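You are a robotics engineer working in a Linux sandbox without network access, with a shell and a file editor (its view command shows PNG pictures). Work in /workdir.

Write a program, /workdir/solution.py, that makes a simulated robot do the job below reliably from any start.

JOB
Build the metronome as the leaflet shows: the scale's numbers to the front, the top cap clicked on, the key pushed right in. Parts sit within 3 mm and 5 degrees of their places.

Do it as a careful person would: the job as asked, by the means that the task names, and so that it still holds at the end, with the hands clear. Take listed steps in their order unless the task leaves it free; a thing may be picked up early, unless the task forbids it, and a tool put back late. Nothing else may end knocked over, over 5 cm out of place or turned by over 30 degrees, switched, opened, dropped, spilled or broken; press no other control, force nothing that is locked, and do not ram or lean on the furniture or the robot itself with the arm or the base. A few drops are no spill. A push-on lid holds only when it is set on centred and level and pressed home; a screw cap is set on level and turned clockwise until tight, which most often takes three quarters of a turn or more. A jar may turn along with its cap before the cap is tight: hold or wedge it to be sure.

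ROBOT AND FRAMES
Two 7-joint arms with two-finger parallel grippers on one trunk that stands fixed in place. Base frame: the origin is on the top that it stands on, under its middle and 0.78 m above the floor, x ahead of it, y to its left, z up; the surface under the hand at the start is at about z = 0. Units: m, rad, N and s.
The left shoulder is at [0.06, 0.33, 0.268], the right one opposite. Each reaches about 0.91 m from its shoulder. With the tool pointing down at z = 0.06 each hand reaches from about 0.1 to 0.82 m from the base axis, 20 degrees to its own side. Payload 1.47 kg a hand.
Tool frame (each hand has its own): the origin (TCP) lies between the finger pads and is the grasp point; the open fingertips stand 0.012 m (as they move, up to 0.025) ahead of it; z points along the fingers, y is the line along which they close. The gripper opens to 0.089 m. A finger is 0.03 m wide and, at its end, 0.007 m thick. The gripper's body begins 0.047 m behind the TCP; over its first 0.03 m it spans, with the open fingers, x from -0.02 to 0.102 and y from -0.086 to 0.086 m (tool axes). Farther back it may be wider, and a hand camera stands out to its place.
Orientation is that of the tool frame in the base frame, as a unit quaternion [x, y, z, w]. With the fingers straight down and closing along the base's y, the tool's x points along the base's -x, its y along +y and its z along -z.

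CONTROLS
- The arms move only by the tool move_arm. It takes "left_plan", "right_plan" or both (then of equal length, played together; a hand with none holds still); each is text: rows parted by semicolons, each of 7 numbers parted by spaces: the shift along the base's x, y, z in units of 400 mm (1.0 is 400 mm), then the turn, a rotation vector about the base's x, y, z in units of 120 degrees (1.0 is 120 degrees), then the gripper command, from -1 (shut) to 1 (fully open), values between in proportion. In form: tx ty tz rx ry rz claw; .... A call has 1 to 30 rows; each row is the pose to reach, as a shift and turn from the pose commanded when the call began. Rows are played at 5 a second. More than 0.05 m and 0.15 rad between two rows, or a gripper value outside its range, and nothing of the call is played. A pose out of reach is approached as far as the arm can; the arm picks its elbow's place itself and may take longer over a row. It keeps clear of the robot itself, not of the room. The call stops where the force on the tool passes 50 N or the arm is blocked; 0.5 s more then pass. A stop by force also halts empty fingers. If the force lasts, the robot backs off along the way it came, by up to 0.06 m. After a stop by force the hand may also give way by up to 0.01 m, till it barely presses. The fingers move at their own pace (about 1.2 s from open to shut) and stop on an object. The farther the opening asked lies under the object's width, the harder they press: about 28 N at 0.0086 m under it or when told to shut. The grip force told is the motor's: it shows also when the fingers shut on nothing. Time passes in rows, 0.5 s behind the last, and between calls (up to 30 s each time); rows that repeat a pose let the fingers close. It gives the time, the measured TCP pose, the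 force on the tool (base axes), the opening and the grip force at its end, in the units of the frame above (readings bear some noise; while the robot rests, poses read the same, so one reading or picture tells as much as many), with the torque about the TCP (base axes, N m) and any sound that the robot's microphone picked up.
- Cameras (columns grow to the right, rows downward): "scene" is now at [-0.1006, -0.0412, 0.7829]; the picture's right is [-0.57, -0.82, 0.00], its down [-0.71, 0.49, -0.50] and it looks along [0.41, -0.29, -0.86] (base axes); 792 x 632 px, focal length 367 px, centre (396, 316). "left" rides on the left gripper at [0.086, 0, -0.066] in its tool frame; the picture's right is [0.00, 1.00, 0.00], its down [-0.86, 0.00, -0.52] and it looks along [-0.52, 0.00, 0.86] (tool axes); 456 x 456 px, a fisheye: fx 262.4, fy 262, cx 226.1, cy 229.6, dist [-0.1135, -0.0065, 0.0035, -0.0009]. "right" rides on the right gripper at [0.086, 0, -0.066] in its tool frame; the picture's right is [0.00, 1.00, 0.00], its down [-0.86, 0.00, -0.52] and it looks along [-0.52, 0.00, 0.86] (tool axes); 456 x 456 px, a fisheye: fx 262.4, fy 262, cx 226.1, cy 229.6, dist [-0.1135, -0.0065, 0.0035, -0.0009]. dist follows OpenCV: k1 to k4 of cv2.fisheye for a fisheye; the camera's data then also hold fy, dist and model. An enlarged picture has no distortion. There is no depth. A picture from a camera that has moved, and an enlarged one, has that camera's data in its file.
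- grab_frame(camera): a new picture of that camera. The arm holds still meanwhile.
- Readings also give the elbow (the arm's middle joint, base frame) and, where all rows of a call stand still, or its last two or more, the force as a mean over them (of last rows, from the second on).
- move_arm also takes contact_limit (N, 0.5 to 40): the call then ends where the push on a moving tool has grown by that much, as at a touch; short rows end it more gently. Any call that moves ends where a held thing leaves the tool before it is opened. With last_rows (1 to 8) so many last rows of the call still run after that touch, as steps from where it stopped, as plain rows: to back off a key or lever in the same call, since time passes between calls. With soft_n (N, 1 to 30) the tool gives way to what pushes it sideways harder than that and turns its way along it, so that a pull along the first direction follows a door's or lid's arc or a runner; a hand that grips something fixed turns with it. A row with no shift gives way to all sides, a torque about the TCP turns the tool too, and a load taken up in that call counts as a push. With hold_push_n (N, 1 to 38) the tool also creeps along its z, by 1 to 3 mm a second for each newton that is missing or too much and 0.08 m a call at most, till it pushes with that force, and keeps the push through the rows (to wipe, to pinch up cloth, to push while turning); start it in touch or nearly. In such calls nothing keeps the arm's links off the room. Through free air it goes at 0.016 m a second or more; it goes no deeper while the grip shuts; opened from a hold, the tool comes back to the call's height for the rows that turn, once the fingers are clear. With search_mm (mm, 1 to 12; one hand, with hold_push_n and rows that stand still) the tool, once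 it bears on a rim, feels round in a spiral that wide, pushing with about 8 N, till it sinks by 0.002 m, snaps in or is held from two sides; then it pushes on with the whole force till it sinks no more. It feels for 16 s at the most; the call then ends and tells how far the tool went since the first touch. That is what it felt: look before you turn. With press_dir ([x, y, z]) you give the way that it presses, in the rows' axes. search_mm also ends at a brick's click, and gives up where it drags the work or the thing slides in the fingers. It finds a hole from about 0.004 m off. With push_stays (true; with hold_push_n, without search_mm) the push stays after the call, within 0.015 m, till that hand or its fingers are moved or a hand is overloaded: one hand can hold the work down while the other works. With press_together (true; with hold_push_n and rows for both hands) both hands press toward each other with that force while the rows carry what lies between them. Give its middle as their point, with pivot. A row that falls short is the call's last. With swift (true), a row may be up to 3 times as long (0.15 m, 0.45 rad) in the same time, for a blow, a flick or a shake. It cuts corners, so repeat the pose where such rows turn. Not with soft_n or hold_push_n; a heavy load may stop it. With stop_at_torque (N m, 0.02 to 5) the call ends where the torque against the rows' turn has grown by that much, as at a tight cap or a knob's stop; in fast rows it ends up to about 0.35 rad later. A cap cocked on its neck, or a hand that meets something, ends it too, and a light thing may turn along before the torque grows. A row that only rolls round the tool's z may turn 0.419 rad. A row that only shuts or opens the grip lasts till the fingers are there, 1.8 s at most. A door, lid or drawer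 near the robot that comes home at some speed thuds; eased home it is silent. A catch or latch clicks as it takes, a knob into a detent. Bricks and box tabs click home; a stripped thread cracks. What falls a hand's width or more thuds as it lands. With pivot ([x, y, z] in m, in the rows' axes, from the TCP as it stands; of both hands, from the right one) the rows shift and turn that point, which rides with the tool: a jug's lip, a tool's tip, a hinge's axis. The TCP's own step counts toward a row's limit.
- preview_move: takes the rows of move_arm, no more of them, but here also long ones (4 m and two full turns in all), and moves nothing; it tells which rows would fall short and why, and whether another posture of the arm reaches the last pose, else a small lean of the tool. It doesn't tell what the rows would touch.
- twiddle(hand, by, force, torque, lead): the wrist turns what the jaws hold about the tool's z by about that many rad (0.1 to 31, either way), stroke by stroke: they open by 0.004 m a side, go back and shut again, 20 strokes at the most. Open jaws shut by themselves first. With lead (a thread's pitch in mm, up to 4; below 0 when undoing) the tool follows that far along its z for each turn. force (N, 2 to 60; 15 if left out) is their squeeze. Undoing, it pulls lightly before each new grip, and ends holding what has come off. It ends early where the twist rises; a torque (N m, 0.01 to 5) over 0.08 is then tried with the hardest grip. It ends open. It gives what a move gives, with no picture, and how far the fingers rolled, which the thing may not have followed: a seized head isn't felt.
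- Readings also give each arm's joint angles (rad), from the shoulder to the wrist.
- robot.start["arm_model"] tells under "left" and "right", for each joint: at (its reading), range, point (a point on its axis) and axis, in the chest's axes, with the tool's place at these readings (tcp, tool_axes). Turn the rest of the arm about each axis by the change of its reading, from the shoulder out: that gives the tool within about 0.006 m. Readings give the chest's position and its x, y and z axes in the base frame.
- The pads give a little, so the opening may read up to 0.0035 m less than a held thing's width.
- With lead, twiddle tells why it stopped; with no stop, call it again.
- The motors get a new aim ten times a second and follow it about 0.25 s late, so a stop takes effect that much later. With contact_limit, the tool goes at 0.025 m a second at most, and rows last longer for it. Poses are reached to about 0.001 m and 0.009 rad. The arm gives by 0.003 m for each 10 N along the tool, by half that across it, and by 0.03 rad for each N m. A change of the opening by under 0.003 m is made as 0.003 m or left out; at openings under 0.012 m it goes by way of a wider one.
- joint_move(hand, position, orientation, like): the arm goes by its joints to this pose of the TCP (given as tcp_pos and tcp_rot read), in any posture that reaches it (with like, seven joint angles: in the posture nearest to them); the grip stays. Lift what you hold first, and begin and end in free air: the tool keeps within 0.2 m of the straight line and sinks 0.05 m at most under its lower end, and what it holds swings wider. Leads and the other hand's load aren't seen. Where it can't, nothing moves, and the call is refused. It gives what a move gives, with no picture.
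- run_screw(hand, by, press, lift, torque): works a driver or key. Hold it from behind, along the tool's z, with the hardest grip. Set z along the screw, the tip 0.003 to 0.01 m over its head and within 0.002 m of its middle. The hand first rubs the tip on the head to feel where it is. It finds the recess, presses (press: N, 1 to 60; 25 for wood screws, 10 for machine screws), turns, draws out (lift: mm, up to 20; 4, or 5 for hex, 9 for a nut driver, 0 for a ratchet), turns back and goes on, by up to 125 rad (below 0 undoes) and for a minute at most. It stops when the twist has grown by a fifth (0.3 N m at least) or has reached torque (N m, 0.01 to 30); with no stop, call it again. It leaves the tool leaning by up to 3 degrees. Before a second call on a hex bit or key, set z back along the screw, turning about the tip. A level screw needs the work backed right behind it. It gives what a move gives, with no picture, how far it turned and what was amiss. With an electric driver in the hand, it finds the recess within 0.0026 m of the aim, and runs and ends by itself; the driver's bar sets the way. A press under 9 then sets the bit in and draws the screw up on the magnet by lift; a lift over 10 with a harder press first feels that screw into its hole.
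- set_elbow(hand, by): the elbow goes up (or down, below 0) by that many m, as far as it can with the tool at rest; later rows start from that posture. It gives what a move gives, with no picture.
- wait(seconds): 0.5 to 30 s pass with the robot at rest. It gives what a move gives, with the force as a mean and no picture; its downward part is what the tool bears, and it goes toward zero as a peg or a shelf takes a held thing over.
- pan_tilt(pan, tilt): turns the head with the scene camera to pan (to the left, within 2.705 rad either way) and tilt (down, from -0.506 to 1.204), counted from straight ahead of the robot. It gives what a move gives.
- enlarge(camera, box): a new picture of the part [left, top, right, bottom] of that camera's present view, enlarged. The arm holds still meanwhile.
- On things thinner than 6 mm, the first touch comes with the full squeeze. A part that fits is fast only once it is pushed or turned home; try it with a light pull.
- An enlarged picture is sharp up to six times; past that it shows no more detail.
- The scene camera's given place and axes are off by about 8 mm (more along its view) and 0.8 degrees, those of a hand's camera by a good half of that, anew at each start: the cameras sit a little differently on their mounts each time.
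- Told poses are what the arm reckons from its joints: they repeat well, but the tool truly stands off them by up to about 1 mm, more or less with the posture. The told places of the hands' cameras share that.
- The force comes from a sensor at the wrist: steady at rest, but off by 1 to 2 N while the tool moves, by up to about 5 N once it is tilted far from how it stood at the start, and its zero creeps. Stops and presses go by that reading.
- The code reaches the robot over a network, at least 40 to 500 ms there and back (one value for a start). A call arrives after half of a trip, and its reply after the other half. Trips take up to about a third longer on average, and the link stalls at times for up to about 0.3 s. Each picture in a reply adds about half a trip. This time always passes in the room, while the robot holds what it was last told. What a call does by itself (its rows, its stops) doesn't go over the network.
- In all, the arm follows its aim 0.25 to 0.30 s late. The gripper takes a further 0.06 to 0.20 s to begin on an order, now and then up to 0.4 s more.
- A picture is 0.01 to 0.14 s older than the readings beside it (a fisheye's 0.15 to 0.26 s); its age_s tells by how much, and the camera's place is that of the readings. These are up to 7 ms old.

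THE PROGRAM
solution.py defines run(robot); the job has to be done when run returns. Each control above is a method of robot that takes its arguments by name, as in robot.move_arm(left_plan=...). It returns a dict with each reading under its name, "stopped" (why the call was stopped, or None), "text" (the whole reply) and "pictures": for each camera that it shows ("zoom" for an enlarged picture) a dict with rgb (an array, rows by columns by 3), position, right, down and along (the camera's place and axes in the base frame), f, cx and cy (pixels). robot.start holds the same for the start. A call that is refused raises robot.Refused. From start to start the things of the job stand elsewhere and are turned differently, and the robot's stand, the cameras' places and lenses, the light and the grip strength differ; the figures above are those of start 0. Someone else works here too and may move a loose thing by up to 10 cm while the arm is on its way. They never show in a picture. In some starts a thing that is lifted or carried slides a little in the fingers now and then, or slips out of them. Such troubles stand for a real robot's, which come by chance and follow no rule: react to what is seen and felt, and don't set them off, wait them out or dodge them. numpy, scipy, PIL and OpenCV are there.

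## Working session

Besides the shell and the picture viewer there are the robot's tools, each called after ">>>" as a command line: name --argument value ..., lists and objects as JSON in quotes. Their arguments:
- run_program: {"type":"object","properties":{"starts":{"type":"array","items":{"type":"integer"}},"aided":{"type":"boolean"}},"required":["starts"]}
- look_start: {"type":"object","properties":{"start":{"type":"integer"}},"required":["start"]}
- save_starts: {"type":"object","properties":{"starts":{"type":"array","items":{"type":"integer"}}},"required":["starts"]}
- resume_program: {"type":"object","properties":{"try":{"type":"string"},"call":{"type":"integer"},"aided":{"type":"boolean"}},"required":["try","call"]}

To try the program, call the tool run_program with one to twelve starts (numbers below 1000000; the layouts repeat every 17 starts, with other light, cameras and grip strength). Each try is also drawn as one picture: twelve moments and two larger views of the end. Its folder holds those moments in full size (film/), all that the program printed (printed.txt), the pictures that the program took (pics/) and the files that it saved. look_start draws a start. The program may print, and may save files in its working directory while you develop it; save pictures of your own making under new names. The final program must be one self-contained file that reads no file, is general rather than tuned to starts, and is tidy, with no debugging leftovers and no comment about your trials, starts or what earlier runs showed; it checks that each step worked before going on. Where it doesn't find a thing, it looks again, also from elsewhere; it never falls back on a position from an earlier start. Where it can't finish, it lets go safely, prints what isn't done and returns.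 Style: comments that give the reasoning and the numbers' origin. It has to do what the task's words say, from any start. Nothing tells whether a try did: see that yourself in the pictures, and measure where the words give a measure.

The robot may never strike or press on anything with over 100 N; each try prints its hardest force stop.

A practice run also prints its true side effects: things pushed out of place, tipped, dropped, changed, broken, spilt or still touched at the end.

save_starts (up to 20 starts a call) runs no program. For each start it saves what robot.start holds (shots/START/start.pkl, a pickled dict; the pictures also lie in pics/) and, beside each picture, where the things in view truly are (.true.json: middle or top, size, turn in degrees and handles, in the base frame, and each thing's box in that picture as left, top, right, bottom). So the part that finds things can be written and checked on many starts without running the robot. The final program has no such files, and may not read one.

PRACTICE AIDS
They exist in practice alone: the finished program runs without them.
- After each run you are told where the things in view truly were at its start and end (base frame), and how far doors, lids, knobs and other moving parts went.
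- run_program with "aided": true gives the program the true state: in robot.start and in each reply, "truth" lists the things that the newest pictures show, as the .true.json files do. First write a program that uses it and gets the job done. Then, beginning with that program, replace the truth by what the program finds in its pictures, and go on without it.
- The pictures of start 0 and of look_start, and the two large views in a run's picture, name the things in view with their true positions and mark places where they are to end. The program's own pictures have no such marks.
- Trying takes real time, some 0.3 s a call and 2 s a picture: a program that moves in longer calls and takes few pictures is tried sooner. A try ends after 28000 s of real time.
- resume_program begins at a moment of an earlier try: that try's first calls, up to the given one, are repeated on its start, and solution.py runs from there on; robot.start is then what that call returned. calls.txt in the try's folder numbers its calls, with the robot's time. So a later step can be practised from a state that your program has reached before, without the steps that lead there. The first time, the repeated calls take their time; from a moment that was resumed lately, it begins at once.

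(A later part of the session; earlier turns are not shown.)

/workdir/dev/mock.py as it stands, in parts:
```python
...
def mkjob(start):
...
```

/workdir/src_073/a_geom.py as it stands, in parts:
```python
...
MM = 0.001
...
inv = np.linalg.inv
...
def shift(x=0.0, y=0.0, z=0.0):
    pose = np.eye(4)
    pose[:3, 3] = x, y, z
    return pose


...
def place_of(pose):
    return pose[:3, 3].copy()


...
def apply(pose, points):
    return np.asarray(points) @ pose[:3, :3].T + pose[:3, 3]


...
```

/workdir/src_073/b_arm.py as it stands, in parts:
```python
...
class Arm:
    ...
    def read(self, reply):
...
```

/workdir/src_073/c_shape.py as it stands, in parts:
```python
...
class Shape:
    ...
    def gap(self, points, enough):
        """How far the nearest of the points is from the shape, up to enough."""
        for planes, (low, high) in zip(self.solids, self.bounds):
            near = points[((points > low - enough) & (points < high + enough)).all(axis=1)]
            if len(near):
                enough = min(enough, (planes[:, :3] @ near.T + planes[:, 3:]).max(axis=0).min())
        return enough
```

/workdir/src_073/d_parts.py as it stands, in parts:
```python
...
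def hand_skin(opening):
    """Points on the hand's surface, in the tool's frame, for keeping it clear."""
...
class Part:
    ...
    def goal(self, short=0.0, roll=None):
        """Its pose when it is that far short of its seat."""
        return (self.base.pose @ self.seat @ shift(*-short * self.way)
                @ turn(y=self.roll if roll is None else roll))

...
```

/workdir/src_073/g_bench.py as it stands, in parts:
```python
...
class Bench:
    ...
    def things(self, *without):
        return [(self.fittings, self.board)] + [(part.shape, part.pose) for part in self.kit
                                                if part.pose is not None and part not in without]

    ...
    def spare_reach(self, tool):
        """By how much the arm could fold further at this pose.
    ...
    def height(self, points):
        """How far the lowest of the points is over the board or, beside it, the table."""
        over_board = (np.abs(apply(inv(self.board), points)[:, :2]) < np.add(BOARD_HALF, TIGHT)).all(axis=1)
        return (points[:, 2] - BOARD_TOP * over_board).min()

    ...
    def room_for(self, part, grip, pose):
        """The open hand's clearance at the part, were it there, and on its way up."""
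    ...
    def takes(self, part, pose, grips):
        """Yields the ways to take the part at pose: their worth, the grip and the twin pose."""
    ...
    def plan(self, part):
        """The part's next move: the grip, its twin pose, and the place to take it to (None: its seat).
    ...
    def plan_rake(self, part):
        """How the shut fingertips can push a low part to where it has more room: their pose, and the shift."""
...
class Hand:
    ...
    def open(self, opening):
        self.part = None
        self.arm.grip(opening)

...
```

View /workdir/runs/074_start3025/film.png

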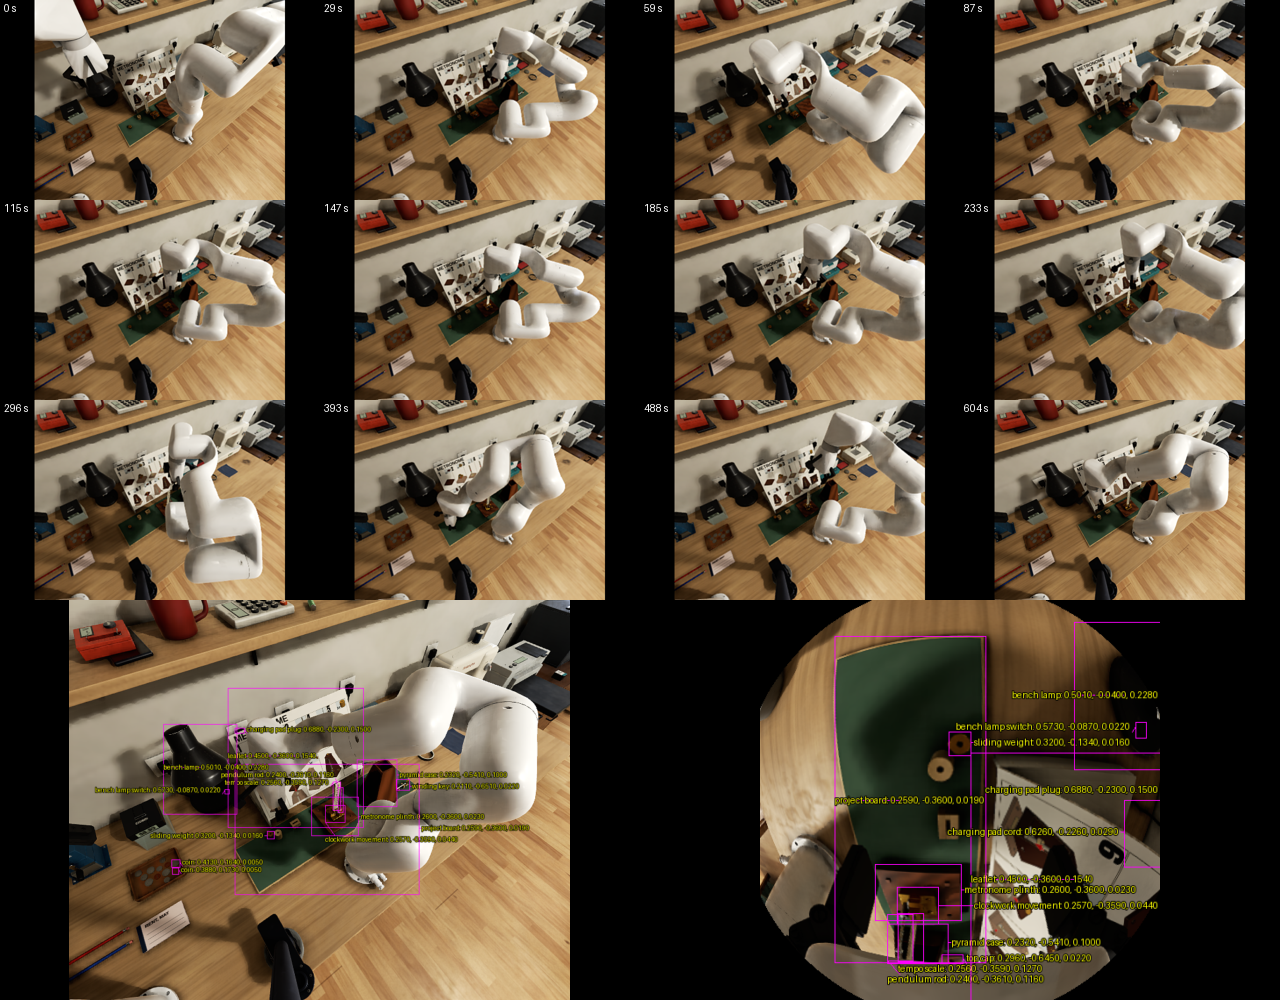

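```bash
cd /workdir && cat src/d_parts.py && cat dev/plan.py dev/mock.py | head -120
```

```text
# The kit's measures, in mm, come from calibrated close-ups of the parts. Each
# part's frame has its origin under its middle (the key's on its axis) and is
# turned as in the finished metronome: x to the back, y to the left, z up. The
# board's frame is the plinth's, on top of the mat.

def plinth_shape():
    shape = Shape(3.0).block((-59.8, 59.8), (-59.8, 59.8), (0.5, 15.9), with_foot=True)
    for y in (-1, 1):
        shape.ring((14, 16 * y, 30), 1.7).barrel((14, 16 * y, 16), (14, 16 * y, 28), 3)
        for x in (-1, 1):
            shape.loop(rectangle((39 * x, 45 * x), (39 * y, 45 * y), 21))
            shape.screen((39 * x, 45 * x), (39 * y, 45 * y), (16, 21))
    for x in (-83.5, 83.5):                 # the mat's borders beside the plinth
        shape.line((x, -110, 0), (x, 110, 0))
    return shape


def movement_shape():
    shape = Shape().block((-26, 26), (-24, 24), (0, 13.9))
    shape.block((-10, 6), (-24, 24), (14, 27.9)).block((-10, 6), (-12.9, 12.9), (28, 39.9))
    shape.loop(rectangle((-4.5, 0.4), (-9.6, 9.6), 40))
    shape.ring((16, -16, 13.9), 3.5).ring((16, 16, 13.9), 3.5)
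    shape.ring((-18, 0, 39.7), 6).ring((-18, 0, 39.7), 2.6)
    return shape.barrel((-18, 0, 14), (-18, 0, 39.5), 6)


def scale_shape():
    return Shape().block((-1.9, 1.9), (-8.9, 8.9), (0.1, 149.9), with_foot=True)


def rod_shape():
    shape = Shape(1.0).barrel((0, 0, 0), (0, 0, 85), 2.2).barrel((0, 0, 89), (0, 0, 153), 2.2)
    shape.barrel((0, 0, 85), (0, 0, 89), 5).ring((0, 0, 85.1), 5).ring((0, 0, 89), 5)
    return shape.ring((0, 0, 155), 1).ring((0, 0, 2), 2.2)


def weight_shape():
    shape = Shape().barrel((0, 0, 0), (0, 0, 16), 10.4)
    return shape.ring((0, 0, 16), 10.3).ring((0, 0, 15.9), 2.9).ring((0, 0, 0), 10.3)


def case_shape():
    foot, top = rectangle((-54, 54), (-54, 54), 0), rectangle((-37.3, 11.3), (-24, 24), 184)
    shape = Shape(4.0).frustum(foot, top, with_foot=True)
    shape.loop(rectangle((-31.3, 5.3), (-18.1, 18.1), 184))
    shape.loop([(-50.8, 42.2, 36), (-50.8, -42.2, 36), (-38.1, -19.3, 176), (-38.1, 19.3, 176)])
    return shape.loop([(-11, -49.2, 30), (3, -49.2, 30), (3, -51.4, 16), (-11, -51.4, 16)])


def cap_shape():
    shape = Shape().block((-26, 26), (-25.7, 25.7), (3.6, 10.2), with_foot=True)
    shape.block((-17.6, 17.6), (-17.6, 17.6), (3.4, 0))
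    shape.screen((-4.5, 4.5), (-4.5, 4.5), (10.2, 27))
    return shape.ring((0, 0, 24.5), 8.7).barrel((0, 0, 20), (0, 0, 24.5), 8.7)


def key_shape():
    shape = Shape().block((-1.8, 1.8), (-36, -19), (-11.8, 11.8), with_foot=True)
    return shape.barrel((0, -19, 0), (0, 34, 0), 2.5).line((-1, 36, 0), (1, 36, 0))


def slot_shape():
    """The scale's holder."""
    return Shape().block((-11.3, 11.3), (-16, 16), (0, 20)).loop(rectangle((-2.5, 2.5), (-9.7, 9.7), 20))


def socket_shape():
    """The rod's holder."""
    return Shape().barrel((0, 0, 0), (0, 0, 30), 11).ring((0, 0, 30), 10.9).ring((0, 0, 29.9), 3)


def fittings_shape():
    """What is fixed on the board besides the plinth: the parts' holders."""
    shape = Shape().screen((36, 58), (118.6, 150.6), (0, 20))
    shape.barrel((41, 204, 0), (41, 204, 31), 11)
    for x in (-54.3, -41.7):
        for y in (-295.5, -267.5):
            shape.screen((x - 3, x + 3), (y - 3, y + 3), (0, 15))
    return shape


def surroundings_shape():
    """Where the hand may not go, in the board's frame."""
    # The leaflet leans back from just behind the board.
    shape = Shape().solid(rectangle((90, 300), (-215, 215), -8) + rectangle((90, 300), (-215, 215), 48)
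                          + rectangle((280, 300), (-215, 215), 305))
    # Other gear stands behind the board, closest at its right end, and under a shelf.
    shape.screen((125, 500), (-700, -215), (-8, 125)).screen((200, 500), (215, 700), (-8, 125))
    shape.screen((235, 500), (-700, 700), (-8, 800))
    # The left hand watches from high off the board's left end.
    shape.screen((-130, 80), (470, 800), (400, 800))
    # A lamp's shade hangs over the board's left end.
    return shape.barrel((131, 320, 295), (131, 320, 460), 78)


def hand_shape(opening):
    """What the gripper hides of a picture, in the tool's frame."""
    shape = Shape().screen((-30, 30), (-70, 70), (-100, -43))
    half, tip = opening / 2 / MM, finger_reach(opening) / MM
    for side in (-1, 1):
        inner = side * (half - 0.8)
        shape.screen((-16, 16), (inner, side * (half + 8)), (tip - 20, tip + 1))
        shape.screen((-16, 16), (inner, side * (half + 14)), (tip - 45, tip - 6))
        shape.screen((-16, 16), (inner, side * (half + 40)), (-50, tip - 36))
    return shape


@lru_cache(maxsize=64)
def hand_skin(opening):
    """Points on the hand's surface, in the tool's frame, for keeping it clear."""
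    half, tip = opening / 2 / MM, finger_reach(opening) / MM
    boxes = [((-26, 26), (-60, 60), (-80, -47), 7),         # body
             ((-37, 37), (-63, 63), (-150, -80), 8),
             ((-58, -33), (-18, 18), (-125, -75), 8),       # cable socket
             ((70, 103), (-17, 17), (-86, -48), 7),         # camera
             ((37, 80), (-6, 6), (-120, -75), 8)]           # its bracket
    for side in (-1, 1):
        boxes += [((-15, 15), (side * half, side * (half + 7)), (tip - 10, tip), 4),
                  ((-15, 15), (side * half, side * (half + 12)), (tip - 36, tip - 10), 5),
                  ((-16, 16), (side * half, side * (half + 24)), (tip - 55, tip - 36), 7),
                  ((-16, 16), (side * half, side * (half + 43)), (-77, tip - 55), 7)]
    points = [[(42 * np.cos(angle), 42 * np.sin(angle), z)  # wrist
               for angle in np.arange(0, 360, 20) * DEG for z in range(-290, -150, 15)]]
    for *spans, spacing in boxes:
        axes = [np.linspace(a, b, int(np.ceil(abs(b - a) / spacing)) + 1) for a, b in spans]
        grid = np.stack(np.meshgrid(*axes), axis=-1).reshape(-1, 3)
        points.append(grid[(grid[:, :, None] == np.array(spans)).any(axis=(1, 2))])
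    return np.vstack(points) * MM


class Grip:
    """A way to hold a part: the tool's pose in its frame, and the width there.

    The fingertips reach to the point tips, with their middle aside of it by
    slide along the tool's x. They open by spare more than the width, and enough
    for a thin part to lean. A makeshift grip only takes the part to a better
    place; a low one goes down to what it lies on; a roll turns the grip about the
    part's y. Lengths in mm, angles in degrees.
    """

    def __init__(self, tips, width, yaw, lean, slide, spare=8, makeshift=False, low=False, roll=0):
        self.width, self.kind = width * MM, (tips, lean, slide)
        self.opening = max(width + spare, 22) * MM
        self.makeshift, self.low, self.roll, self.rank = makeshift, low, roll * DEG, 0
        self.pose = (turn(y=self.roll) @ hand_pose(np.array(tips) * MM, yaw * DEG, lean * DEG)
                     @ shift(x=slide * MM, z=-finger_reach(self.width)))


def grips_at(tips, width, yaws, leans=(0,), slides=(0,), **options):
    return [Grip(tips, width, yaw, lean, slide, **options)
            for lean in leans for slide in slides for yaw in yaws]


def side_grips(z, past, width, yaws, leans, low=False):
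    """Makeshift grips for a part that has fallen over: at height z, so far past its axis.

    A leaning hand reaches a thin part on the mat with the fingers' corners alone.
    """
    return [Grip((side * past * np.cos(yaw * DEG), side * past * np.sin(yaw * DEG), z), width, yaw,
                 side * lean, -15 * side * np.sign(90 - lean) * low, makeshift=True, low=low)
            for lean in leans for side in (-1, 1) for yaw in yaws]


def stick_grips(width, yaws):
    """Side grips on the scale or the rod. The first ones, which lean along it, can stand it up."""
    return [grip for z, leans in ((138, (45, 35, 28, 25)), (120, (45,)), (135, (90,)), (110, (90, 70)),
                                  (65, (90, 70, 110)), (35, (90, 110, 135)), (12, (90, 110, 135, 152)))
            for past, low in ((6, False), (2, True)) for grip in side_grips(z, past, width, yaws, leans, low)]


def spins(count):
    return headings(np.arange(count) * 360 / count)


def flips(z):
    """No turn, and the half turn end over end at height z."""
    return [np.eye(4), shift(z=2 * z * MM) @ turn(y=np.pi)]


class Part:
    """One part of the kit and what is known of where it is. Lengths in mm, angles in degrees.

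    base: the part that it goes on; seat: its place in that part's frame.
    way, depth: the direction in which it goes in, and how far from the mouth.
    nose: its point that meets the mouth first.
    hover: how far off it is lined up, and at what yaw; a stick has room to slide down there.
    grips: the ways to hold it, the surest first.
    play: how its pose may differ from the seat (three shifts, three turns).
    twins: the turns that leave it the same; look_alikes: those that only a close look tells apart.
    rests: the turns about x and y in which it may come to lie after a fall.
    holder: its place on the board, if it comes in a holder; holder_shape: that holder's edges.
    sides: the two yaws from which it is checked.
    """

    def __init__(self, name, shape, base=None, seat=(0, 0, 0), depth=0, grips=(),
                 hover=(0, 0, 10, 0), way=(0, 0, -1), nose=(0, 0, 0), play=(1.5, 1.5, 0.3, 0.2, 0.2, 1),
                 twins=spins(1), look_alikes=spins(1), rests=((0, 0),), holder=None, holder_shape=None,
                 sides=(-115, 120)):
        self.name, self.shape, self.base = name, shape, base
        self.seat = shift(*np.array(seat) * MM)
        self.way, self.depth = np.array(way), depth * MM
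        self.nose, self.hover = np.array(nose) * MM, shift(*np.array(hover[:3]) * MM) @ turn(z=hover[3] * DEG)
        self.slim = name in ("scale", "rod", "weight")      # measured from the side as well
        # The scale's long straight edges find more of their like by chance than those of other parts.
        self.chance = 0.1 if name == "scale" else 0.0
        self.grips, self.play, self.sides = grips, play, sides
        for index, grip in enumerate(grips):
            grip.rank = np.log1p(sum(other.kind != grip.kind for other in grips[:index]))
        self.twins, self.look_alikes = twins, look_alikes
        self.holder, self.holder_shape = holder and shift(*np.array(holder) * MM), holder_shape
        self.middle = (shape.corners.min(axis=0) + shape.corners.max(axis=0)) / 2
        self.size = np.ptp(shape.corners, axis=0).max()
        self.length = self.size * np.eye(3)[np.ptp(shape.corners, axis=0).argmax()]     # as a vector
        self.rests = [self.resting(turn(x * DEG, y * DEG)) for x, y in rests]
        self.pose = None
        self.last_held = None   # its pose before it slipped or was laid down
        self.astray = False     # whether it lies otherwise than upright on the mat, in its holder or its seat
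        self.tumbled = False    # whether it ever did
        self.roll = 0.0         # how far it is turned on its seat: the key may go in with its wing flat
        self.doubts = 0         # grow when a close look or the fingers do not find it
        self.dead_ends = []     # where it was sought in vain since the fingers last touched it
        self.fitted, self.tries, self.presses = base is None, 0, 0

    def resting(self, spin):
        """Its pose when it lies turned like that on a level surface, with its middle over the origin."""
        return shift(*-apply(spin, self.middle)[:2], -apply(spin, self.shape.corners)[:, 2].min()) @ spin

    def nearest_rest(self, pose, floor):
        """The rest on a floor of that height that is least turned from the pose."""
        up = max((pose[:3, :3] @ (rest @ twin)[2, :3] for rest in self.rests for twin in self.twins),
                 key=lambda up: up[2])
        spin = turn(*unit(np.cross(up, (0, 0, 1))) * np.arccos(min(up[2], 1))) @ moved_to(pose, (0, 0, 0))
        return shift(*apply(pose, self.middle)[:2], floor) @ self.resting(spin)

    def stances(self):
        """All its rests at all headings, in steps that move its ends by 2.5 mm."""
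        return [heading @ rest for rest in self.rests for heading in spins(max(int(1.25 * self.size / MM), 36))]

    def goal(self, short=0.0, roll=None):
        """Its pose when it is that far short of its seat."""
        return (self.base.pose @ self.seat @ shift(*-short * self.way)
                @ turn(y=self.roll if roll is None else roll))

    def next_roll(self):
        """How far the seated key is still turned after the hand's next stroke."""
        return min(self.roll + MOST_ROLL, 0.0)

    def ideal(self):
        """Its pose on the plinth, if no seat under it had any play."""
        return self.base.ideal() @ self.seat if self.base else self.pose

    def corners(self):
        return apply(self.pose, self.shape.corners)

    def off_centre(self):
        """How far its middle is to the back and to the left of the ideal."""
        return (apply(inv(self.ideal()) @ self.pose, self.middle) - self.middle)[:2]

    def left_to_go(self):
        return (self.nose - apply(inv(self.goal()) @ self.pose, self.nose)) @ self.way

    def misfit(self, point):
        """How far the part is off its seat: the distance at a point of it, and the angle."""
        off = inv(self.goal()) @ self.pose
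        return norm(apply(off, point) - point), min(norm(turn_of(off @ twin)) for twin in self.twins)

    def at_seat(self):
        """Whether it is past the mouth of its seat, so that it only needs pressing or setting right."""
        distance, angle = self.misfit(self.nose)
        return distance < np.clip(self.depth - 4 * MM, 3 * MM, 12 * MM) and angle < 10 * DEG

    def in_place(self):
        """The job's 3 mm and 5 degrees, less the error of measuring them."""
        distance, angle = self.misfit(self.nose if self.name == "rod" else self.middle)
        if self.name == "key":              # its hole holds it sideways
            distance = self.left_to_go()
        return distance < 2.6 * MM and angle < 4.5 * DEG and not self.roll


def make_kit():
    """The parts in the leaflet's order."""
    plinth = Part("plinth", plinth_shape())
    movement = Part(
        "movement", movement_shape(), plinth, seat=(-2, 0, 16), depth=14, nose=(16, 0, 0),
        rests=((0, 0), (90, 0), (-90, 0), (0, -93), (0, 128)),
        grips=grips_at((-2, 0, 9), 48, (0, 180), (-6, 6, -15, 15, -25, 25))
        + grips_at((-9, 0, 20), 30, (-90, 90), (0, -6, -12, 12))
        + grips_at((-2, 0, 31), 26, (0, 180), (0, -6, 6), (0, -7, 7))
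        + grips_at((0, 0, 6), 52, (-90, 90), (0, -6, -12, 12), (0, -9, 9))
        + side_grips(7, -5, 52, (-90, 90), (70, 85)) + side_grips(9, -3, 48, (0, 180), (70, 85)))
    scale = Part(
        "scale", scale_shape(), movement, seat=(-2, 0, 28), depth=12, hover=(18, 0, 22, -45),
        play=(1.5, 1.5, 0.3, 2, 2, 2), rests=((0, 90), (90, 0)),
        holder=(47, 134.5, 0), holder_shape=slot_shape(),
        grips=grips_at((0, 0, 112), 4, (-90, 90), spare=28) + grips_at((0, 0, 125), 18, (0,), slides=(9,))
        + stick_grips(18, (0, 180)) + stick_grips(4, (-90, 90)))
    rod = Part(
        "rod", rod_shape(), movement, seat=(-18, 0, 14), depth=26, hover=(0, 22, 10, 0),
        play=(0.8, 0.8, 0.3, 2, 2, 0), twins=spins(24), look_alikes=flips(77.5), rests=((0, 90),),
        holder=(41.5, 204.6, 0), holder_shape=socket_shape(),
        grips=grips_at((0, 0, 114), 4.5, (0,), slides=(-7, -10)) + stick_grips(4.5, (0,)))
    weight = Part(
        "weight", weight_shape(), rod, seat=(0, 0, 89), depth=66, hover=(0, 0, 25, 0),
        twins=[flip @ spin for flip in flips(8) for spin in spins(24)], rests=((0, 0), (0, 90)),
        grips=grips_at((0, 0, 8), 21, (0,), (0, 8, 16), (-7,))
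        + grips_at((0, 0, 10), 21, (0,), (0, -15, 15, -30, 30), (0, -7, 7))
        + grips_at((0, 0, 12.3), 21, (0,), spare=3.5, makeshift=True)
        + grips_at((0, 0, 14), 21, (0,), (-45, 45), makeshift=True) + side_grips(12, 3, 21, (0,), (75,)))
    case = Part(
        "case", case_shape(), plinth, seat=(0, 0, 16), depth=5, hover=(0, 0, 183, 0),
        play=(2, 2, 0.3, 0.2, 0.2, 2),
        grips=grips_at((-7, 0, 163), 55, (0, 180), (0, -10, 10)))
    cap = Part(
        "cap", cap_shape(), case, seat=(-13, 0, 181), depth=3, hover=(0, 0, 25, 0),
        twins=spins(2), rests=((0, 0), (0, 140), (0, 180)),
        grips=grips_at((0, 0, 13), 18, range(-180, 180, 15))
        + grips_at((0, 0, 17), 18, range(-180, 180, 15), (-20, 20))
        + side_grips(9, 3, 52, (0, 90), (90, 100)) + side_grips(12, 3, 52, (0, 90), (140, 160, 180)))
    key = Part(
        "key", key_shape(), plinth, seat=(-4.2, -43, 39), depth=16, hover=(0, -40, 0, 0),
        way=(0, 1, 0), nose=(0, 36, 0), play=(1.5, 3, 0.5, 1, 5, 2), sides=(-70, -130),
        twins=[np.eye(4), turn(y=np.pi)], rests=((0, -90), (-10, 0)), holder=(-48.6, -290.6, 14),
        grips=grips_at((0, -25, 1), 4, (90,), (45, 50))
        + grips_at((0, -31.5, -2), 24, (90,), (52,), (15,), low=True, roll=90)
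        + grips_at((0, -27, -2), 24, (-90, 90), (0,), (0, -10, 10), makeshift=True, low=True, roll=90)
        + grips_at((0, -27, 2), 4, (-90, 90), makeshift=True)
        + [grip for roll in (90, 0) for grip in grips_at(
            (0, 18, -2.5), 5, (-90, 90), (0,), (-18, 0, 18), makeshift=True, low=True, roll=roll)])
    return [plinth, movement, scale, rod, weight, case, cap, key]


BOARD_TOP = 8 * MM
BOARD_HALF = (87.5 * MM, 350 * MM)
PLINTH_TOP, PLINTH_HALF = 16 * MM, 60 * MM
MOST_ROLL = 35 * DEG    # of the hand about the seated key, between the leaflet and the arm's column
exec(open('/workdir/dev/mock.py').read())
note=lambda *a:None
def dry(j,parts):
    e=j.eyes; e.camera.look=lambda *a:None; e.see=e.see_held=lambda *a,**k:None; h=j.hand; out=[]
    for p in parts:
        o=p.name[:3]+':'
        try:
            for n in range(5):
                g,p.pose,place=j.bench.plan(p); o+='%d(%d w%d)'%(p.grips.index(g),j.bench.room_for(p,g,p.pose)/MM,j.bench.winding(p.pose@g.pose)/DEG)
                def grip(op): j.arm.asked=op; j.arm.opening=op or g.width
                j.arm.grip=grip; j.grasp(p,g); j.lift(p)
                if place is None: break
                j.set_down(p,place); h.slide(place@inv(h.hold)); j.let_go(p); o+='R'
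            for hv in p.hovers: h.travel(p.goal(p.depth)@shift(*hv)@inv(h.hold))
            o+='w%d'%(j.bench.winding(j.arm.aim)/DEG)
            h.slide(p.goal()@inv(h.hold)); j.let_go(p)
            globals()['fit_pose']=lambda v,s,p,*a,**k:(p,1); e.read_scale=lambda *a:a[-1]; e.inspect(p)
        except Trouble as x: o+=' !!'+str(x)[:30]; h.part=None; h.slide(at_height(j.arm.aim,.3))
        p.pose=p.goal(); p.fitted=True; out.append(o)
    return ' '.join(out)
if __name__=='__main__' and sys.argv[0].endswith('plan.py'):
  for s in [int(a) for a in sys.argv[1:]] or range(17):
    j=mkjob(s); t=time.time(); o=dry(j,j.bench.kit[1:]); j.hand.travel(hand_pose(apply(j.bench.board, (-0.02, -0.25, 0.28)), -60 * DEG))
    print(s,'%.0fs'%(time.time()-t),o,flush=True)
exec(open('/workdir/dev/lab.py').read())
import json,time
NAMES={'movement':'clockwork movement','weight':'sliding weight','case':'pyramid case','cap':'top cap','scale':'tempo scale','rod':'pendulum rod','key':'winding key'}
class Fake:
    def __init__(s,start=0):
        s.start=pickle.load(open(f'/workdir/shots/{start}/start.pkl','rb'))
    def preview_move(s,**k): return {'text':''}
def mkjob(start):
    j=Job(Fake(start)); T={}
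    for f in glob.glob(f'/workdir/shots/{start}/pics/*.true.json'):
        for t in json.load(open(f))['things']: T[t['name']]=t
    B=shift(0.259,round(T['winding key']['centre'][1]+0.291,2),0.008)
    j.bench.board=j.bench["plinth"].pose=B
    for p in j.bench.kit[1:]:
        t=T[NAMES[p.name]]
        p.pose=B@p.holder if p.holder is not None else shift(*t['centre'][:2],0.008)@turn(z=(t['yaw']+90)*DEG)
    a=j.arm; a.wy=-np.pi/2; a.pose=a.aim=hand_pose(apply(B,(0,0,0.3)),a.wy)
    a.wound_yaw=lambda:a.wy
    def play(poses,**o):
        for p in poses: a.wy=wrap(yaw_of(p),middle=a.wy); a.pose=a.aim=p
        a.opening=a.asked or a.opening; a.last=poses
    a.play=play; a.unfold=lambda:0
    return j
```

```bash
cd /workdir && cat dev/lab.py dev/pm.py dev/replay.sh dev/x_replay.py; ls runs/074_start3025 runs/074_start3025/pics | head -30; tail -80 runs/074_start3025/calls.txt | cut -c1-150
```

```text
import sys,glob; sys.path.insert(0,'/workdir/dev')
from off import loadlog,picviews,sheet,CAMR,pickle
for _f in sorted(glob.glob('/workdir/src/[a-z]_*.py')): exec(compile(open(_f).read(),_f,'exec'))
np.set_printoptions(precision=2,suppress=True,linewidth=170)
TOLD=shift(0.08647,0.0010,-0.06563); TOLD[:3,:3]=CAMR
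from types import SimpleNamespace as NS
def arms(o,tool): return [NS(opening=a,pose=b) for a,b in (o if isinstance(o,list) else [(o,tool)])]
def mkviews(run,mount=None,opening=0.089):
    return {k:View(p,camera_pose(p)@inv(TOLD),TOLD if mount is None else mount,arms(opening,camera_pose(p)@inv(TOLD))) for k,p in picviews(run).items()}
def six(T): return np.r_[place_of(T)/MM,turn_of(T)/DEG]
def draw(v,items,k=2,screens=()):
    im=cv2.resize(v.rgb,None,fx=k,fy=k,interpolation=cv2.INTER_CUBIC)
    for j,(s,T) in enumerate(items):
        P=apply(T,s.outline(place_of(inv(T)@v.camera))[:,:3]); P=P[v.shows(P,[i for n,i in enumerate(items) if n!=j]+list(screens))]
        for u in v.project(P): cv2.circle(im,tuple(((u+.5)*k*8-4).astype(int)),8 if k>1 else 4,[(0,255,255),(255,0,255),(0,255,0),(255,255,0)][j%4],-1,cv2.LINE_AA,3)
    return im
def edge_report(shape,obs,reach=1.2,names=None):
    """obs: (view,pose,screens). Per edge: best displacement (mm) and radius change."""
    out=[]
    for i,e in enumerate(list(shape.edges)+list(shape.barrels)):
        s=Shape(); s.solids=shape.solids
        if isinstance(e,tuple): s.barrels=[e]; P=e[0][:,:3]; t=e[0][0,3:]; kind='barrel'
        else: s.edges=[e]; P=e[:,:3]; t=e[0,3:]; kind='line' if np.allclose(e[:,3:],t) else 'ring'
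        c=P.mean(0); A=[];b=[];w=[]
        for v,T,sc in obs:
            m=v.match(s,T,reach*MM,sc)
            if not m: continue
            r=m.misses(T); J=[(m.misses(T@shift(*d))-r)/1e-4 for d in np.eye(3)*1e-4]
            p0=m.points.copy(); d=p0-c
            if kind=='barrel': d-=np.outer(d@t,t)
            m.points=p0+unit(d)*1e-4*(kind!='line'); J.append((m.misses(T)-r)/1e-4)
            A.append(np.array(J).T); b.append(-r/MM); w.append(m.trust**2/(1+(m.pixel/0.0003)**2))
        if not A: continue
        A=np.vstack(A);b=np.concatenate(b);w=np.concatenate(w);x=np.zeros(4)
        if w.sum()<8: continue
        for _ in range(20):
            W=w/(1+((A@x-b)/0.2)**2); x=np.linalg.solve(A.T*W@A+np.eye(4)*0.3,A.T*W@b)
        print(i,kind,(c/MM).round(1),'xyz'[np.abs(t).argmax()] if kind!='ring' else 'r%.1f'%(norm(P[0]-c)/MM),x,'n%d'%w.sum(),'mad %.2f'%np.median(abs(A@x-b)))
def note(*a): print(*[six(x) if getattr(x,'shape',0)==(4,4) else x for x in a])
def loadfits(run):
    L=loadlog(run); F=pickle.load(open(glob.glob(f'/workdir/runs/{run}/fits.pkl')[0],'rb')); V={}; S={}
    def sh(n):
        if n not in S: S[n]=globals()[n+'_shape']()
        return S[n]
    for f in F:
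        for c,tool,m,o in f['views']:
            if c not in V: V[c]=View(L[c][2]['pictures']['zoom'],tool,m,arms(o,tool)); V[c].call=c; V[c].opening=o
        f['call']=c; f['views']=[V[v[0]] for v in f['views']]; f['name']=f['shape']; f['shape']=sh(f['shape']); f['screens']=[(sh(n),p) for n,p in f['screens'] if n]
    return F
def refit(f,**k): return fit_pose(**{**{q:f[q] for q in('views','shape','pose','spreads','screens','about','tries')},**k})
import os
if os.path.exists('/tmp/m.png'): os.remove('/tmp/m.png')
def crop(v,P,half,n=300):
    u=v.project(np.array([P]))[0]; s=v.focal/norm(P-place_of(v.camera))*half
    M=np.array([[2*s/n,0,u[0]-s],[0,2*s/n,u[1]-s]])
    return cv2.warpAffine(v.rgb,M,(n,n),flags=cv2.WARP_INVERSE_MAP|cv2.INTER_CUBIC)
import sys,cv2,numpy as np
run=sys.argv[1]; cols=int(sys.argv[2]); S=int(sys.argv[3]); ims=[]
for n in sys.argv[4:]:
    im=cv2.imread(f'/workdir/runs/{run}/pics/{int(n):03d}_zoom.png'); k=S/max(im.shape[:2])
    im=cv2.resize((255*(im/255.)**0.7).astype(np.uint8),None,fx=k,fy=k,interpolation=cv2.INTER_AREA)
    o=np.zeros((S,S,3),np.uint8); o[:im.shape[0],:im.shape[1]]=im[:S,:S]; cv2.putText(o,n,(4,14),0,0.5,(0,255,255),1); ims.append(o)
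while len(ims)%cols: ims.append(ims[0]*0)
cv2.imwrite('/tmp/m.png',np.vstack([np.hstack(ims[i:i+cols]) for i in range(0,len(ims),cols)]))
# usage: replay.sh run upto
cd /workdir; sh dev/build.sh; (echo "RUN='$1'; UPTO=$2"; cat dev/x_replay.py) >> solution.py

class _Replay:
    def __init__(s,r):
        s._r=r; s.Refused=r.Refused; s.L=_pk.load(open('/workdir/runs/%s/log.pkl'%RUN,'rb')); s.i=0; s.start=s._o(); s.skip={}; d=None
        for l in open('/workdir/runs/%s/notes.txt'%RUN):
            if ' DROP ' in l: d=int(l.split()[0])
            elif d and ' stop ' in l: s.skip[d]=int(l.split()[0]); d=None
    def _o(s):
        o=dict(s.L[s.i][2]); o['pictures']={c:{**p,'rgb':_cv.imdecode(p['rgb'],1)} for c,p in o['pictures'].items()}; return o
    def __getattr__(s,n):
        def g(**k):
            if s.i>=UPTO: return getattr(s._r,n)(**k)
            s.i+=1; assert s.L[s.i][0]==n,(s.i,n)
            if s.i in s.skip: s.i=s.skip[s.i]; return dict(s._o(),stopped='the held thing left the tool')
            return s._o()
        return g
_run1=run
def run(robot): _run1(_Replay(robot))
runs/074_start3025:
calls.txt
film
film.png
pics
printed.txt
solution.py

runs/074_start3025/pics:
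000_left.json
000_left.png
000_right.json
000_right.png
000_scene.json
000_scene.png
010_zoom.json
010_zoom.png
016_zoom.json
016_zoom.png
018_zoom.json
018_zoom.png
021_zoom.json
021_zoom.png
023_zoom.json
023_zoom.png
026_zoom.json
026_zoom.png
028_zoom.json
028_zoom.png
031_zoom.json
164 344.3 s move_arm
165 344.5 s enlarge
166 350.6 s move_arm
167 352.0 s move_arm
168 352.2 s enlarge
169 358.9 s move_arm
170 359.0 s enlarge
171 363.4 s move_arm
172 363.5 s enlarge
173 368.4 s move_arm
174 368.6 s enlarge
175 374.7 s move_arm
176 375.1 s enlarge
177 392.6 s move_arm
178 392.8 s enlarge
179 394.6 s move_arm
180 396.6 s move_arm
181 402.3 s move_arm
182 402.5 s enlarge
183 404.4 s enlarge
184 409.3 s move_arm
185 409.5 s enlarge
186 415.6 s move_arm
187 417.1 s move_arm
188 417.3 s enlarge
189 423.6 s move_arm
190 425.9 s move_arm
191 426.1 s enlarge
192 427.9 s move_arm
193 428.0 s enlarge
194 434.1 s move_arm
195 434.3 s enlarge
196 437.8 s move_arm
197 437.9 s enlarge
198 462.5 s move_arm
199 464.4 s move_arm
200 469.9 s move_arm
201 471.1 s set_elbow
202 473.0 s move_arm
203 473.1 s enlarge
204 475.3 s enlarge
205 480.4 s move_arm
206 480.6 s enlarge
207 486.7 s move_arm
208 488.2 s move_arm
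209 488.4 s enlarge
210 494.9 s move_arm
211 497.0 s move_arm
212 497.1 s enlarge
213 498.8 s move_arm
214 498.9 s enlarge
215 504.9 s move_arm
216 505.1 s enlarge
217 508.6 s move_arm
218 508.8 s enlarge
219 531.8 s move_arm
220 533.7 s move_arm
221 539.4 s move_arm
222 540.5 s set_elbow
223 542.0 s move_arm
224 543.1 s set_elbow
225 544.2 s move_arm
226 544.4 s enlarge
227 546.0 s enlarge
228 551.1 s move_arm
229 551.3 s enlarge
230 557.4 s move_arm
231 558.9 s move_arm
232 559.1 s enlarge
233 565.4 s move_arm
234 567.5 s move_arm
235 567.6 s enlarge
236 569.4 s move_arm
237 569.6 s enlarge
238 575.6 s move_arm
239 575.8 s enlarge
240 579.2 s move_arm
241 579.6 s enlarge
242 602.0 s move_arm
243 604.0 s move_arm
```

```bash
cd /workdir && cat > /tmp/t1.py <<'EOF'
exec(open('/workdir/dev/mock.py').read())
j=mkjob(16); b=j.bench
for n in ('movement','scale','rod'):
    p=b[n]; p.pose=p.goal(); p.fitted=True
w=b['weight']; w.pose=shift(0.32,-0.134,0.008)
t=time.time(); tk=sorted(b.takes(w,w.pose,w.grips),key=lambda t:-t[0]); print(len(tk),time.time()-t)
for a,g,p in tk[:5]: print(a,w.grips.index(g),b.room_for(w,g,p))
m=b.plan(w); print(m and (w.grips.index(m[0]),m[2]))
try: print(b.plan_rake(w))
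except Trouble as e: print(e)
EOF
python /tmp/t1.py; sed -n 120,165p runs/074_start3025/calls.txt | tr '\n' ';'; cat dev/fell.py | head -60
```

```text
3 2.0260794162750244
1.0079613847056381 2 0.002122432567297508
-0.22911163127025075 10 0.0021846138677974053
-1.9585418828203975 8 0.002184613867797419
(8, None)
the hand can't get at the weight
120 256.7 s move_arm;121 259.8 s move_arm;122 260.0 s enlarge;123 260.2 s enlarge;124 264.5 s move_arm;125 264.6 s enlarge;126 264.9 s enlarge;127 265.2 s enlarge;128 268.8 s move_arm;129 270.5 s move_arm;130 275.7 s move_arm;131 276.8 s move_arm;132 277.9 s move_arm;133 279.2 s move_arm;134 280.1 s move_arm;135 280.3 s enlarge;136 280.5 s enlarge;137 283.0 s move_arm;138 284.1 s move_arm;139 285.4 s move_arm;140 287.3 s move_arm;141 288.8 s move_arm;142 291.0 s move_arm;143 295.6 s move_arm;144 295.7 s enlarge;145 301.3 s move_arm;146 304.2 s move_arm;147 304.4 s enlarge;148 304.7 s enlarge;149 316.7 s move_arm;150 316.8 s enlarge;151 318.4 s move_arm;152 320.5 s move_arm;153 320.6 s enlarge;154 322.9 s move_arm;155 324.6 s move_arm;156 324.7 s enlarge;157 325.0 s enlarge;158 328.0 s move_arm;159 329.8 s move_arm;160 331.9 s move_arm;161 337.3 s move_arm;162 337.5 s enlarge;163 339.4 s enlarge;164 344.3 s move_arm;165 344.5 s enlarge;exec(open('/workdir/dev/lab.py').read())
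import re
def fell(run):
    """yields name, views, before views, truth centre, yaw, board"""
    N=open(f'/workdir/runs/{run}/notes.txt').read(); L=loadlog(run); F=pickle.load(open(f'/workdir/runs/{run}/fits.pkl','rb'))
    mount=[v[2] for f in F for v in f['views'] if len(v[3])==1][-1]
    told=inv(pose_of(L[0][2]))@camera_pose(L[0][2]['pictures']['right'])
    def view(c):
        p=L[c][2]['pictures']['zoom']; tool=camera_pose(p)@inv(told); v=View(p,tool,mount,arms(0.089,tool)); v.call=c; return v
    b=np.array(re.search(r'board \[(.*?)\]',N)[1].split(),float); board=nudge(b*np.repeat([MM,DEG],3))
    before=[view(int(c)) for c in re.search(r'BEFORE (.*)',N)[1].split()]
    for m in re.finditer(r'FELL (\w+) (\d+) (\d+) (\d+) (\[.*\]) (.*)',N):
        yield m[1],[view(int(m[i])) for i in (2,3,4)],before,np.array(eval(m[5])),float(m[6]),board
def pose_of(r):
    p=shift(*r['right_tcp_pos']); p[:3,:3]=Rotation.from_quat(r['right_tcp_rot']).as_matrix(); return p
```

```bash
cd /workdir && cat > /tmp/t2.py <<'EOF'
exec(open('/workdir/dev/mock.py').read())
j=mkjob(16); b=j.bench
for n in ('movement','scale','rod'):
    p=b[n]; p.pose=p.goal(); p.fitted=True
w=b['weight']; w.pose=shift(0.32,-0.134,0.008)
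print(place_of(b.board), b.shoulder)
for gi in (0,6,9,12,15,19,20):
  g=w.grips[gi]; print(gi,g.kind)
  for k,tw in enumerate(w.twins[:24:2]):
    tool=w.pose@tw@g.pose; skin=apply(tool,hand_skin(g.opening))
    o=[]
    for sh,po in [(b.surroundings,b.board),(b.trunk,np.eye(4)),*b.things(w)][:7]:
        o.append(min(sh.gap(apply(inv(po),skin+(0,0,r)),0.02) for r in (0,.015,.03,.05))/MM)
    print('  ',k*30,np.array(o).round(0),'h %.0f'%(b.height(skin)/MM),'reach %.0f'%(b.spare_reach(tool)/MM))
EOF
python /tmp/t2.py; cat src/c_shape.py | sed -n 1,103p
```

```text
[ 0.26 -0.36  0.01] [ 0.06 -0.33  0.27]
0 ((0, 0, 8), 0, -7)
   0 [-6. 20. -9. 20. 20. 20. 20.] h 8 reach 111
   30 [ 2. 20. -3. 20. 20. 20. 20.] h 8 reach 110
   60 [-10.  20.  -0.  20.  20.  20.  20.] h 8 reach 110
   90 [-12.  20.  -9.  20.  20.  20.  20.] h 8 reach 112
   120 [ 0. 20. -8. 20. 20. 20. 20.] h 8 reach 116
   150 [-3. 20. -8. 20. 20. 20. 20.] h 8 reach 119
   180 [-7. 20.  1. 20. 20. 20. 20.] h 8 reach 122
   210 [-10.  20.  10.  20.  20.  20.  20.] h 8 reach 123
   240 [-9. 20. 12. 20. 20. 20. 20.] h 8 reach 123
   270 [-8. 20.  3. 20. 20. 20. 20.] h 8 reach 121
   300 [-8. 20. -9. 20. 20. 20. 20.] h 8 reach 117
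   330 [-28.  20.  -8.  20.  20.  20.  20.] h 8 reach 114
6 ((0, 0, 10), -15, 0)
   0 [-25.  20.  -5.  20.  20.  20.  20.] h 6 reach 178
   30 [-64.  20.   4.  20.  20.  20.  20.] h 6 reach 190
   60 [-61.  20.   6.  20.  20.  20.  20.] h 6 reach 185
   90 [-49.  20.  -3.  20.  20.  20.  20.] h 6 reach 165
   120 [-11.  20.  -8.  20.  20.  20.  20.] h 6 reach 132
   150 [16. 20. -8. 20. 20. 20. 20.] h 6 reach 95
   180 [15. 20. -9. 20. 20. 20. 20.] h 6 reach 64
   210 [ 4. 20. -1. 20. 20. 20. 20.] h 6 reach 49
   240 [-6. 20.  1. 20. 20. 20. 20.] h 6 reach 54
   270 [-16.  20.  -7.  20.  20.  20.  20.] h 6 reach 79
   300 [-33.  20.  -9.  20.  20.  20.  20.] h 6 reach 115
   330 [-52.  20.  -8.  20.  20.  20.  20.] h 6 reach 151
9 ((0, 0, 10), 15, 0)
   0 [-6. 20. -9. 20. 20. 20. 20.] h 6 reach 64
   30 [ 4. 20. -1. 20. 20. 20. 20.] h 6 reach 49
   60 [-6. 20.  1. 20. 20. 20. 20.] h 6 reach 54
   90 [-16.  20.  -7.  20.  20.  20.  20.] h 6 reach 79
   120 [-12.  20.  -9.  20.  20.  20.  20.] h 6 reach 115
   150 [-14.  20.  -8.  20.  20.  20.  20.] h 6 reach 151
   180 [-25.  20.  -5.  20.  20.  20.  20.] h 6 reach 178
   210 [-64.  20.   4.  20.  20.  20.  20.] h 6 reach 190
   240 [-61.  20.   6.  20.  20.  20.  20.] h 6 reach 185
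   270 [-49.  20.  -3.  20.  20.  20.  20.] h 6 reach 165
   300 [-11.  20.  -8.  20.  20.  20.  20.] h 6 reach 132
   330 [-4. 20. -8. 20. 20. 20. 20.] h 6 reach 95
12 ((0, 0, 10), -30, 0)
   0 [-24.  20.  -4.  20.  20.  20.  20.] h 3 reach 240
   30 [-49.  20.   5.  20.  20.  20.  20.] h 3 reach 262
   60 [-59.  20.   7.  20.  20.  20.  20.] h 3 reach 254
   90 [-28.  20.  -2.  20.  20.  20.  20.] h 3 reach 218
   120 [ 9. 20. -5. 20. 20. 20. 20.] h 3 reach 160
   150 [17. 20. -8. 20. 20. 20. 20.] h 3 reach 90
   180 [ 16.  20. -10.  20.  20.  20.  20.] h 3 reach 28
   210 [ 7. 20. -5. 20. 20. 20. 20.] h 3 reach 1
   240 [-1. 20. -2. 20. 20. 20. 20.] h 3 reach 10
   270 [-22.  20.  -9.  20.  20.  20.  20.] h 3 reach 59
   300 [-47.  20.  -9.  20.  20.  20.  20.] h 3 reach 128
   330 [-63.  20.  -7.  20.  20.  20.  20.] h 3 reach 193
15 ((0, 0, 10), 30, 0)
   0 [ 16.  20. -10.  20.  20.  20.  20.] h 3 reach 28
   30 [ 7. 20. -5. 20. 20. 20. 20.] h 3 reach 1
   60 [-1. 20. -2. 20. 20. 20. 20.] h 3 reach 10
   90 [-22.  20.  -9.  20.  20.  20.  20.] h 3 reach 59
   120 [-32.  20.  -9.  20.  20.  20.  20.] h 3 reach 128
   150 [-36.  20.  -7.  20.  20.  20.  20.] h 3 reach 193
   180 [-24.  20.  -4.  20.  20.  20.  20.] h 3 reach 240
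   210 [-49.  20.   5.  20.  20.  20.  20.] h 3 reach 262
   240 [-59.  20.   7.  20.  20.  20.  20.] h 3 reach 254
   270 [-28.  20.  -2.  20.  20.  20.  20.] h 3 reach 218
   300 [ 9. 20. -5. 20. 20. 20. 20.] h 3 reach 160
   330 [17. 20. -8. 20. 20. 20. 20.] h 3 reach 90
19 ((0, 0, 14), -45, 0)
   0 [-78.  20.  -1.  20.  20.  20.  20.] h 1 reach 302
   30 [-52.  20.   8.  20.  20.  20.  20.] h 1 reach 329
   60 [-11.  20.   9.  20.  20.  20.  20.] h 1 reach 319
   90 [ 7. 20.  1. 20. 20. 20. 20.] h -7 reach 273
   120 [11. 20. -4. 20. 20. 20. 20.] h -7 reach 196
   150 [18. 18. -8. 20. 20. 20. 20.] h -7 reach 102
   180 [ 19.  20. -10.  20.  20.  20.  20.] h -7 reach 14
   210 [ 9. -3. -5. 20. 20. 20. 20.] h -7 reach -3
   240 [ 2. 20. -3. 20. 20. 12. 18.] h -7 reach -7
   270 [-27.  20.  -9.  15.  20.  20.  20.] h -7 reach 57
   300 [-50.  20.  -8.  20.  20.  20.  20.] h 1 reach 153
   330 [-71.  20.  -3.  20.  20.  20.  20.] h 1 reach 240
20 ((0, 0, 14), 45, 0)
   0 [ 19.  20. -10.  20.  20.  20.  20.] h 4 reach 14
   30 [ 9. -3. -5. 20. 20. 20. 20.] h 4 reach -3
   60 [ 2. 20. -3. 20. 20. 12. 18.] h 4 reach -7
   90 [-27.  20.  -9.  20.  20.  20.  20.] h 4 reach 57
   120 [-50.  20.  -8.  20.  20.  20.  20.] h 4 reach 153
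   150 [-59.  20.  -3.  20.  20.  20.  20.] h 4 reach 240
   180 [-78.  20.  -1.  20.  20.  20.  20.] h 4 reach 302
   210 [-52.  20.   8.  20.  20.  20.  20.] h 4 reach 329
   240 [-11.  20.   9.  20.  20.  20.  20.] h 4 reach 319
   270 [ 7. 20.  1. 20. 20. 20. 20.] h 4 reach 273
   300 [11. 20. -4. 20. 20. 20. 20.] h 4 reach 196
   330 [18. 18. -8. 20. 20. 20. 20.] h 4 reach 102


# -------------------------------------------------------------------- shapes

def rectangle(xs, ys, z):
    return [(xs[0], ys[0], z), (xs[1], ys[0], z), (xs[1], ys[1], z), (xs[0], ys[1], z)]


class Shape:
    """A thing's edges, as points with tangents, and the solids that hide them.

    It is built in mm and kept in m.
    """

    def __init__(self, spacing=2.0):
        self.spacing = spacing
        self.edges, self.barrels, self.solids, self.bounds = [], [], [], []
        self.corners = np.zeros((0, 3))

    def line(self, start, end):
        start, end = np.array(start, float), np.array(end, float)
        # A long edge errs as a whole, so it must not outweigh the short ones by much.
        count = int(np.clip(norm(end - start) / self.spacing, 8, 22))
        points = np.linspace(start, end, count + 2)[1:-1]
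        self.edges.append(np.c_[points * MM, np.tile(unit(end - start), (len(points), 1))])
        return self

    def loop(self, corners):
        for index, corner in enumerate(corners):
            self.line(corners[index - 1], corner)
        return self

    def circle(self, centre, radius, axis):
        first = unit(np.cross(axis, np.roll(axis, 1)))
        angles = np.linspace(0, 2 * np.pi, max(int(7 * radius / self.spacing), 20), endpoint=False)
        spokes = np.outer(np.cos(angles), first) + np.outer(np.sin(angles), np.cross(axis, first))
        return np.c_[(centre + radius * spokes) * MM, np.cross(axis, spokes)]

    def ring(self, centre, radius):
        self.edges.append(self.circle(centre, radius, (0, 0, 1)))
        return self

    def solid(self, corners):
        corners = np.array(corners) * MM
        self.corners = np.vstack([self.corners, corners])
        self.bounds.append((corners.min(axis=0), corners.max(axis=0)))
        self.solids.append(np.unique(ConvexHull(corners).equations.round(7), axis=0))
        return self

    def frustum(self, foot, top, with_foot=False):
        for low, high in zip(foot, top):
            self.line(low, high)
        if with_foot:
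            self.loop(foot)
        return self.loop(top).solid(foot + top)

    def block(self, xs, ys, zs, with_foot=False):
        return self.frustum(rectangle(xs, ys, zs[0]), rectangle(xs, ys, zs[1]), with_foot)

    def screen(self, xs, ys, zs):
        """A block that only hides."""
        return self.solid(rectangle(xs, ys, zs[0]) + rectangle(xs, ys, zs[1]))

    def barrel(self, start, end, radius):
        """A cylinder; its two outlines depend on where it is seen from."""
        axis = self.line(start, end).edges.pop()
        self.barrels.append((axis, radius * MM))
        rims = [self.circle(centre, radius, axis[0, 3:])[:, :3] for centre in (start, end)]
        return self.solid(np.vstack(rims) / MM)

    def hides(self, points, eye):
        """Which points a solid hides from the eye (both in the shape's frame)."""
        hidden = np.zeros(len(points), bool)
        for planes in self.solids:
            # The solid is shrunk a little, so that it does not hide its own edges.
            outside = points @ planes[:, :3].T + planes[:, 3] + 0.15 * MM
            rate = (eye - points) @ planes[:, :3].T + 1e-12
            crossing = -outside / rate
            enter = np.where(rate < 0, crossing, 0).max(axis=1)
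            leave = np.where(rate > 0, crossing, 1).min(axis=1)
            hidden |= np.maximum(enter, 0) < np.minimum(leave, 1)
        return hidden

    def outline(self, eye):
        """The edge points that the eye sees, each with its tangent."""
        edges = list(self.edges)
        for axis, radius in self.barrels:
            aside = np.c_[radius * unit(np.cross(axis[:, 3:], eye - axis[:, :3])), 0 * axis[:, 3:]]
            edges += [axis + aside, axis - aside]
        edges = np.vstack(edges)
        return edges[~self.hides(edges[:, :3], eye)]

    def points(self):
        edges = self.edges + [axis for axis, _ in self.barrels]
        return np.vstack([self.corners] + [edge[:, :3] for edge in edges])

    def gap(self, points, enough):
        """How far the nearest of the points is from the shape, up to enough."""
        for planes, (low, high) in zip(self.solids, self.bounds):
            near = points[((points > low - enough) & (points < high + enough)).all(axis=1)]
            if len(near):
                enough = min(enough, (planes[:, :3] @ near.T + planes[:, 3:]).max(axis=0).min())
        return enough
```

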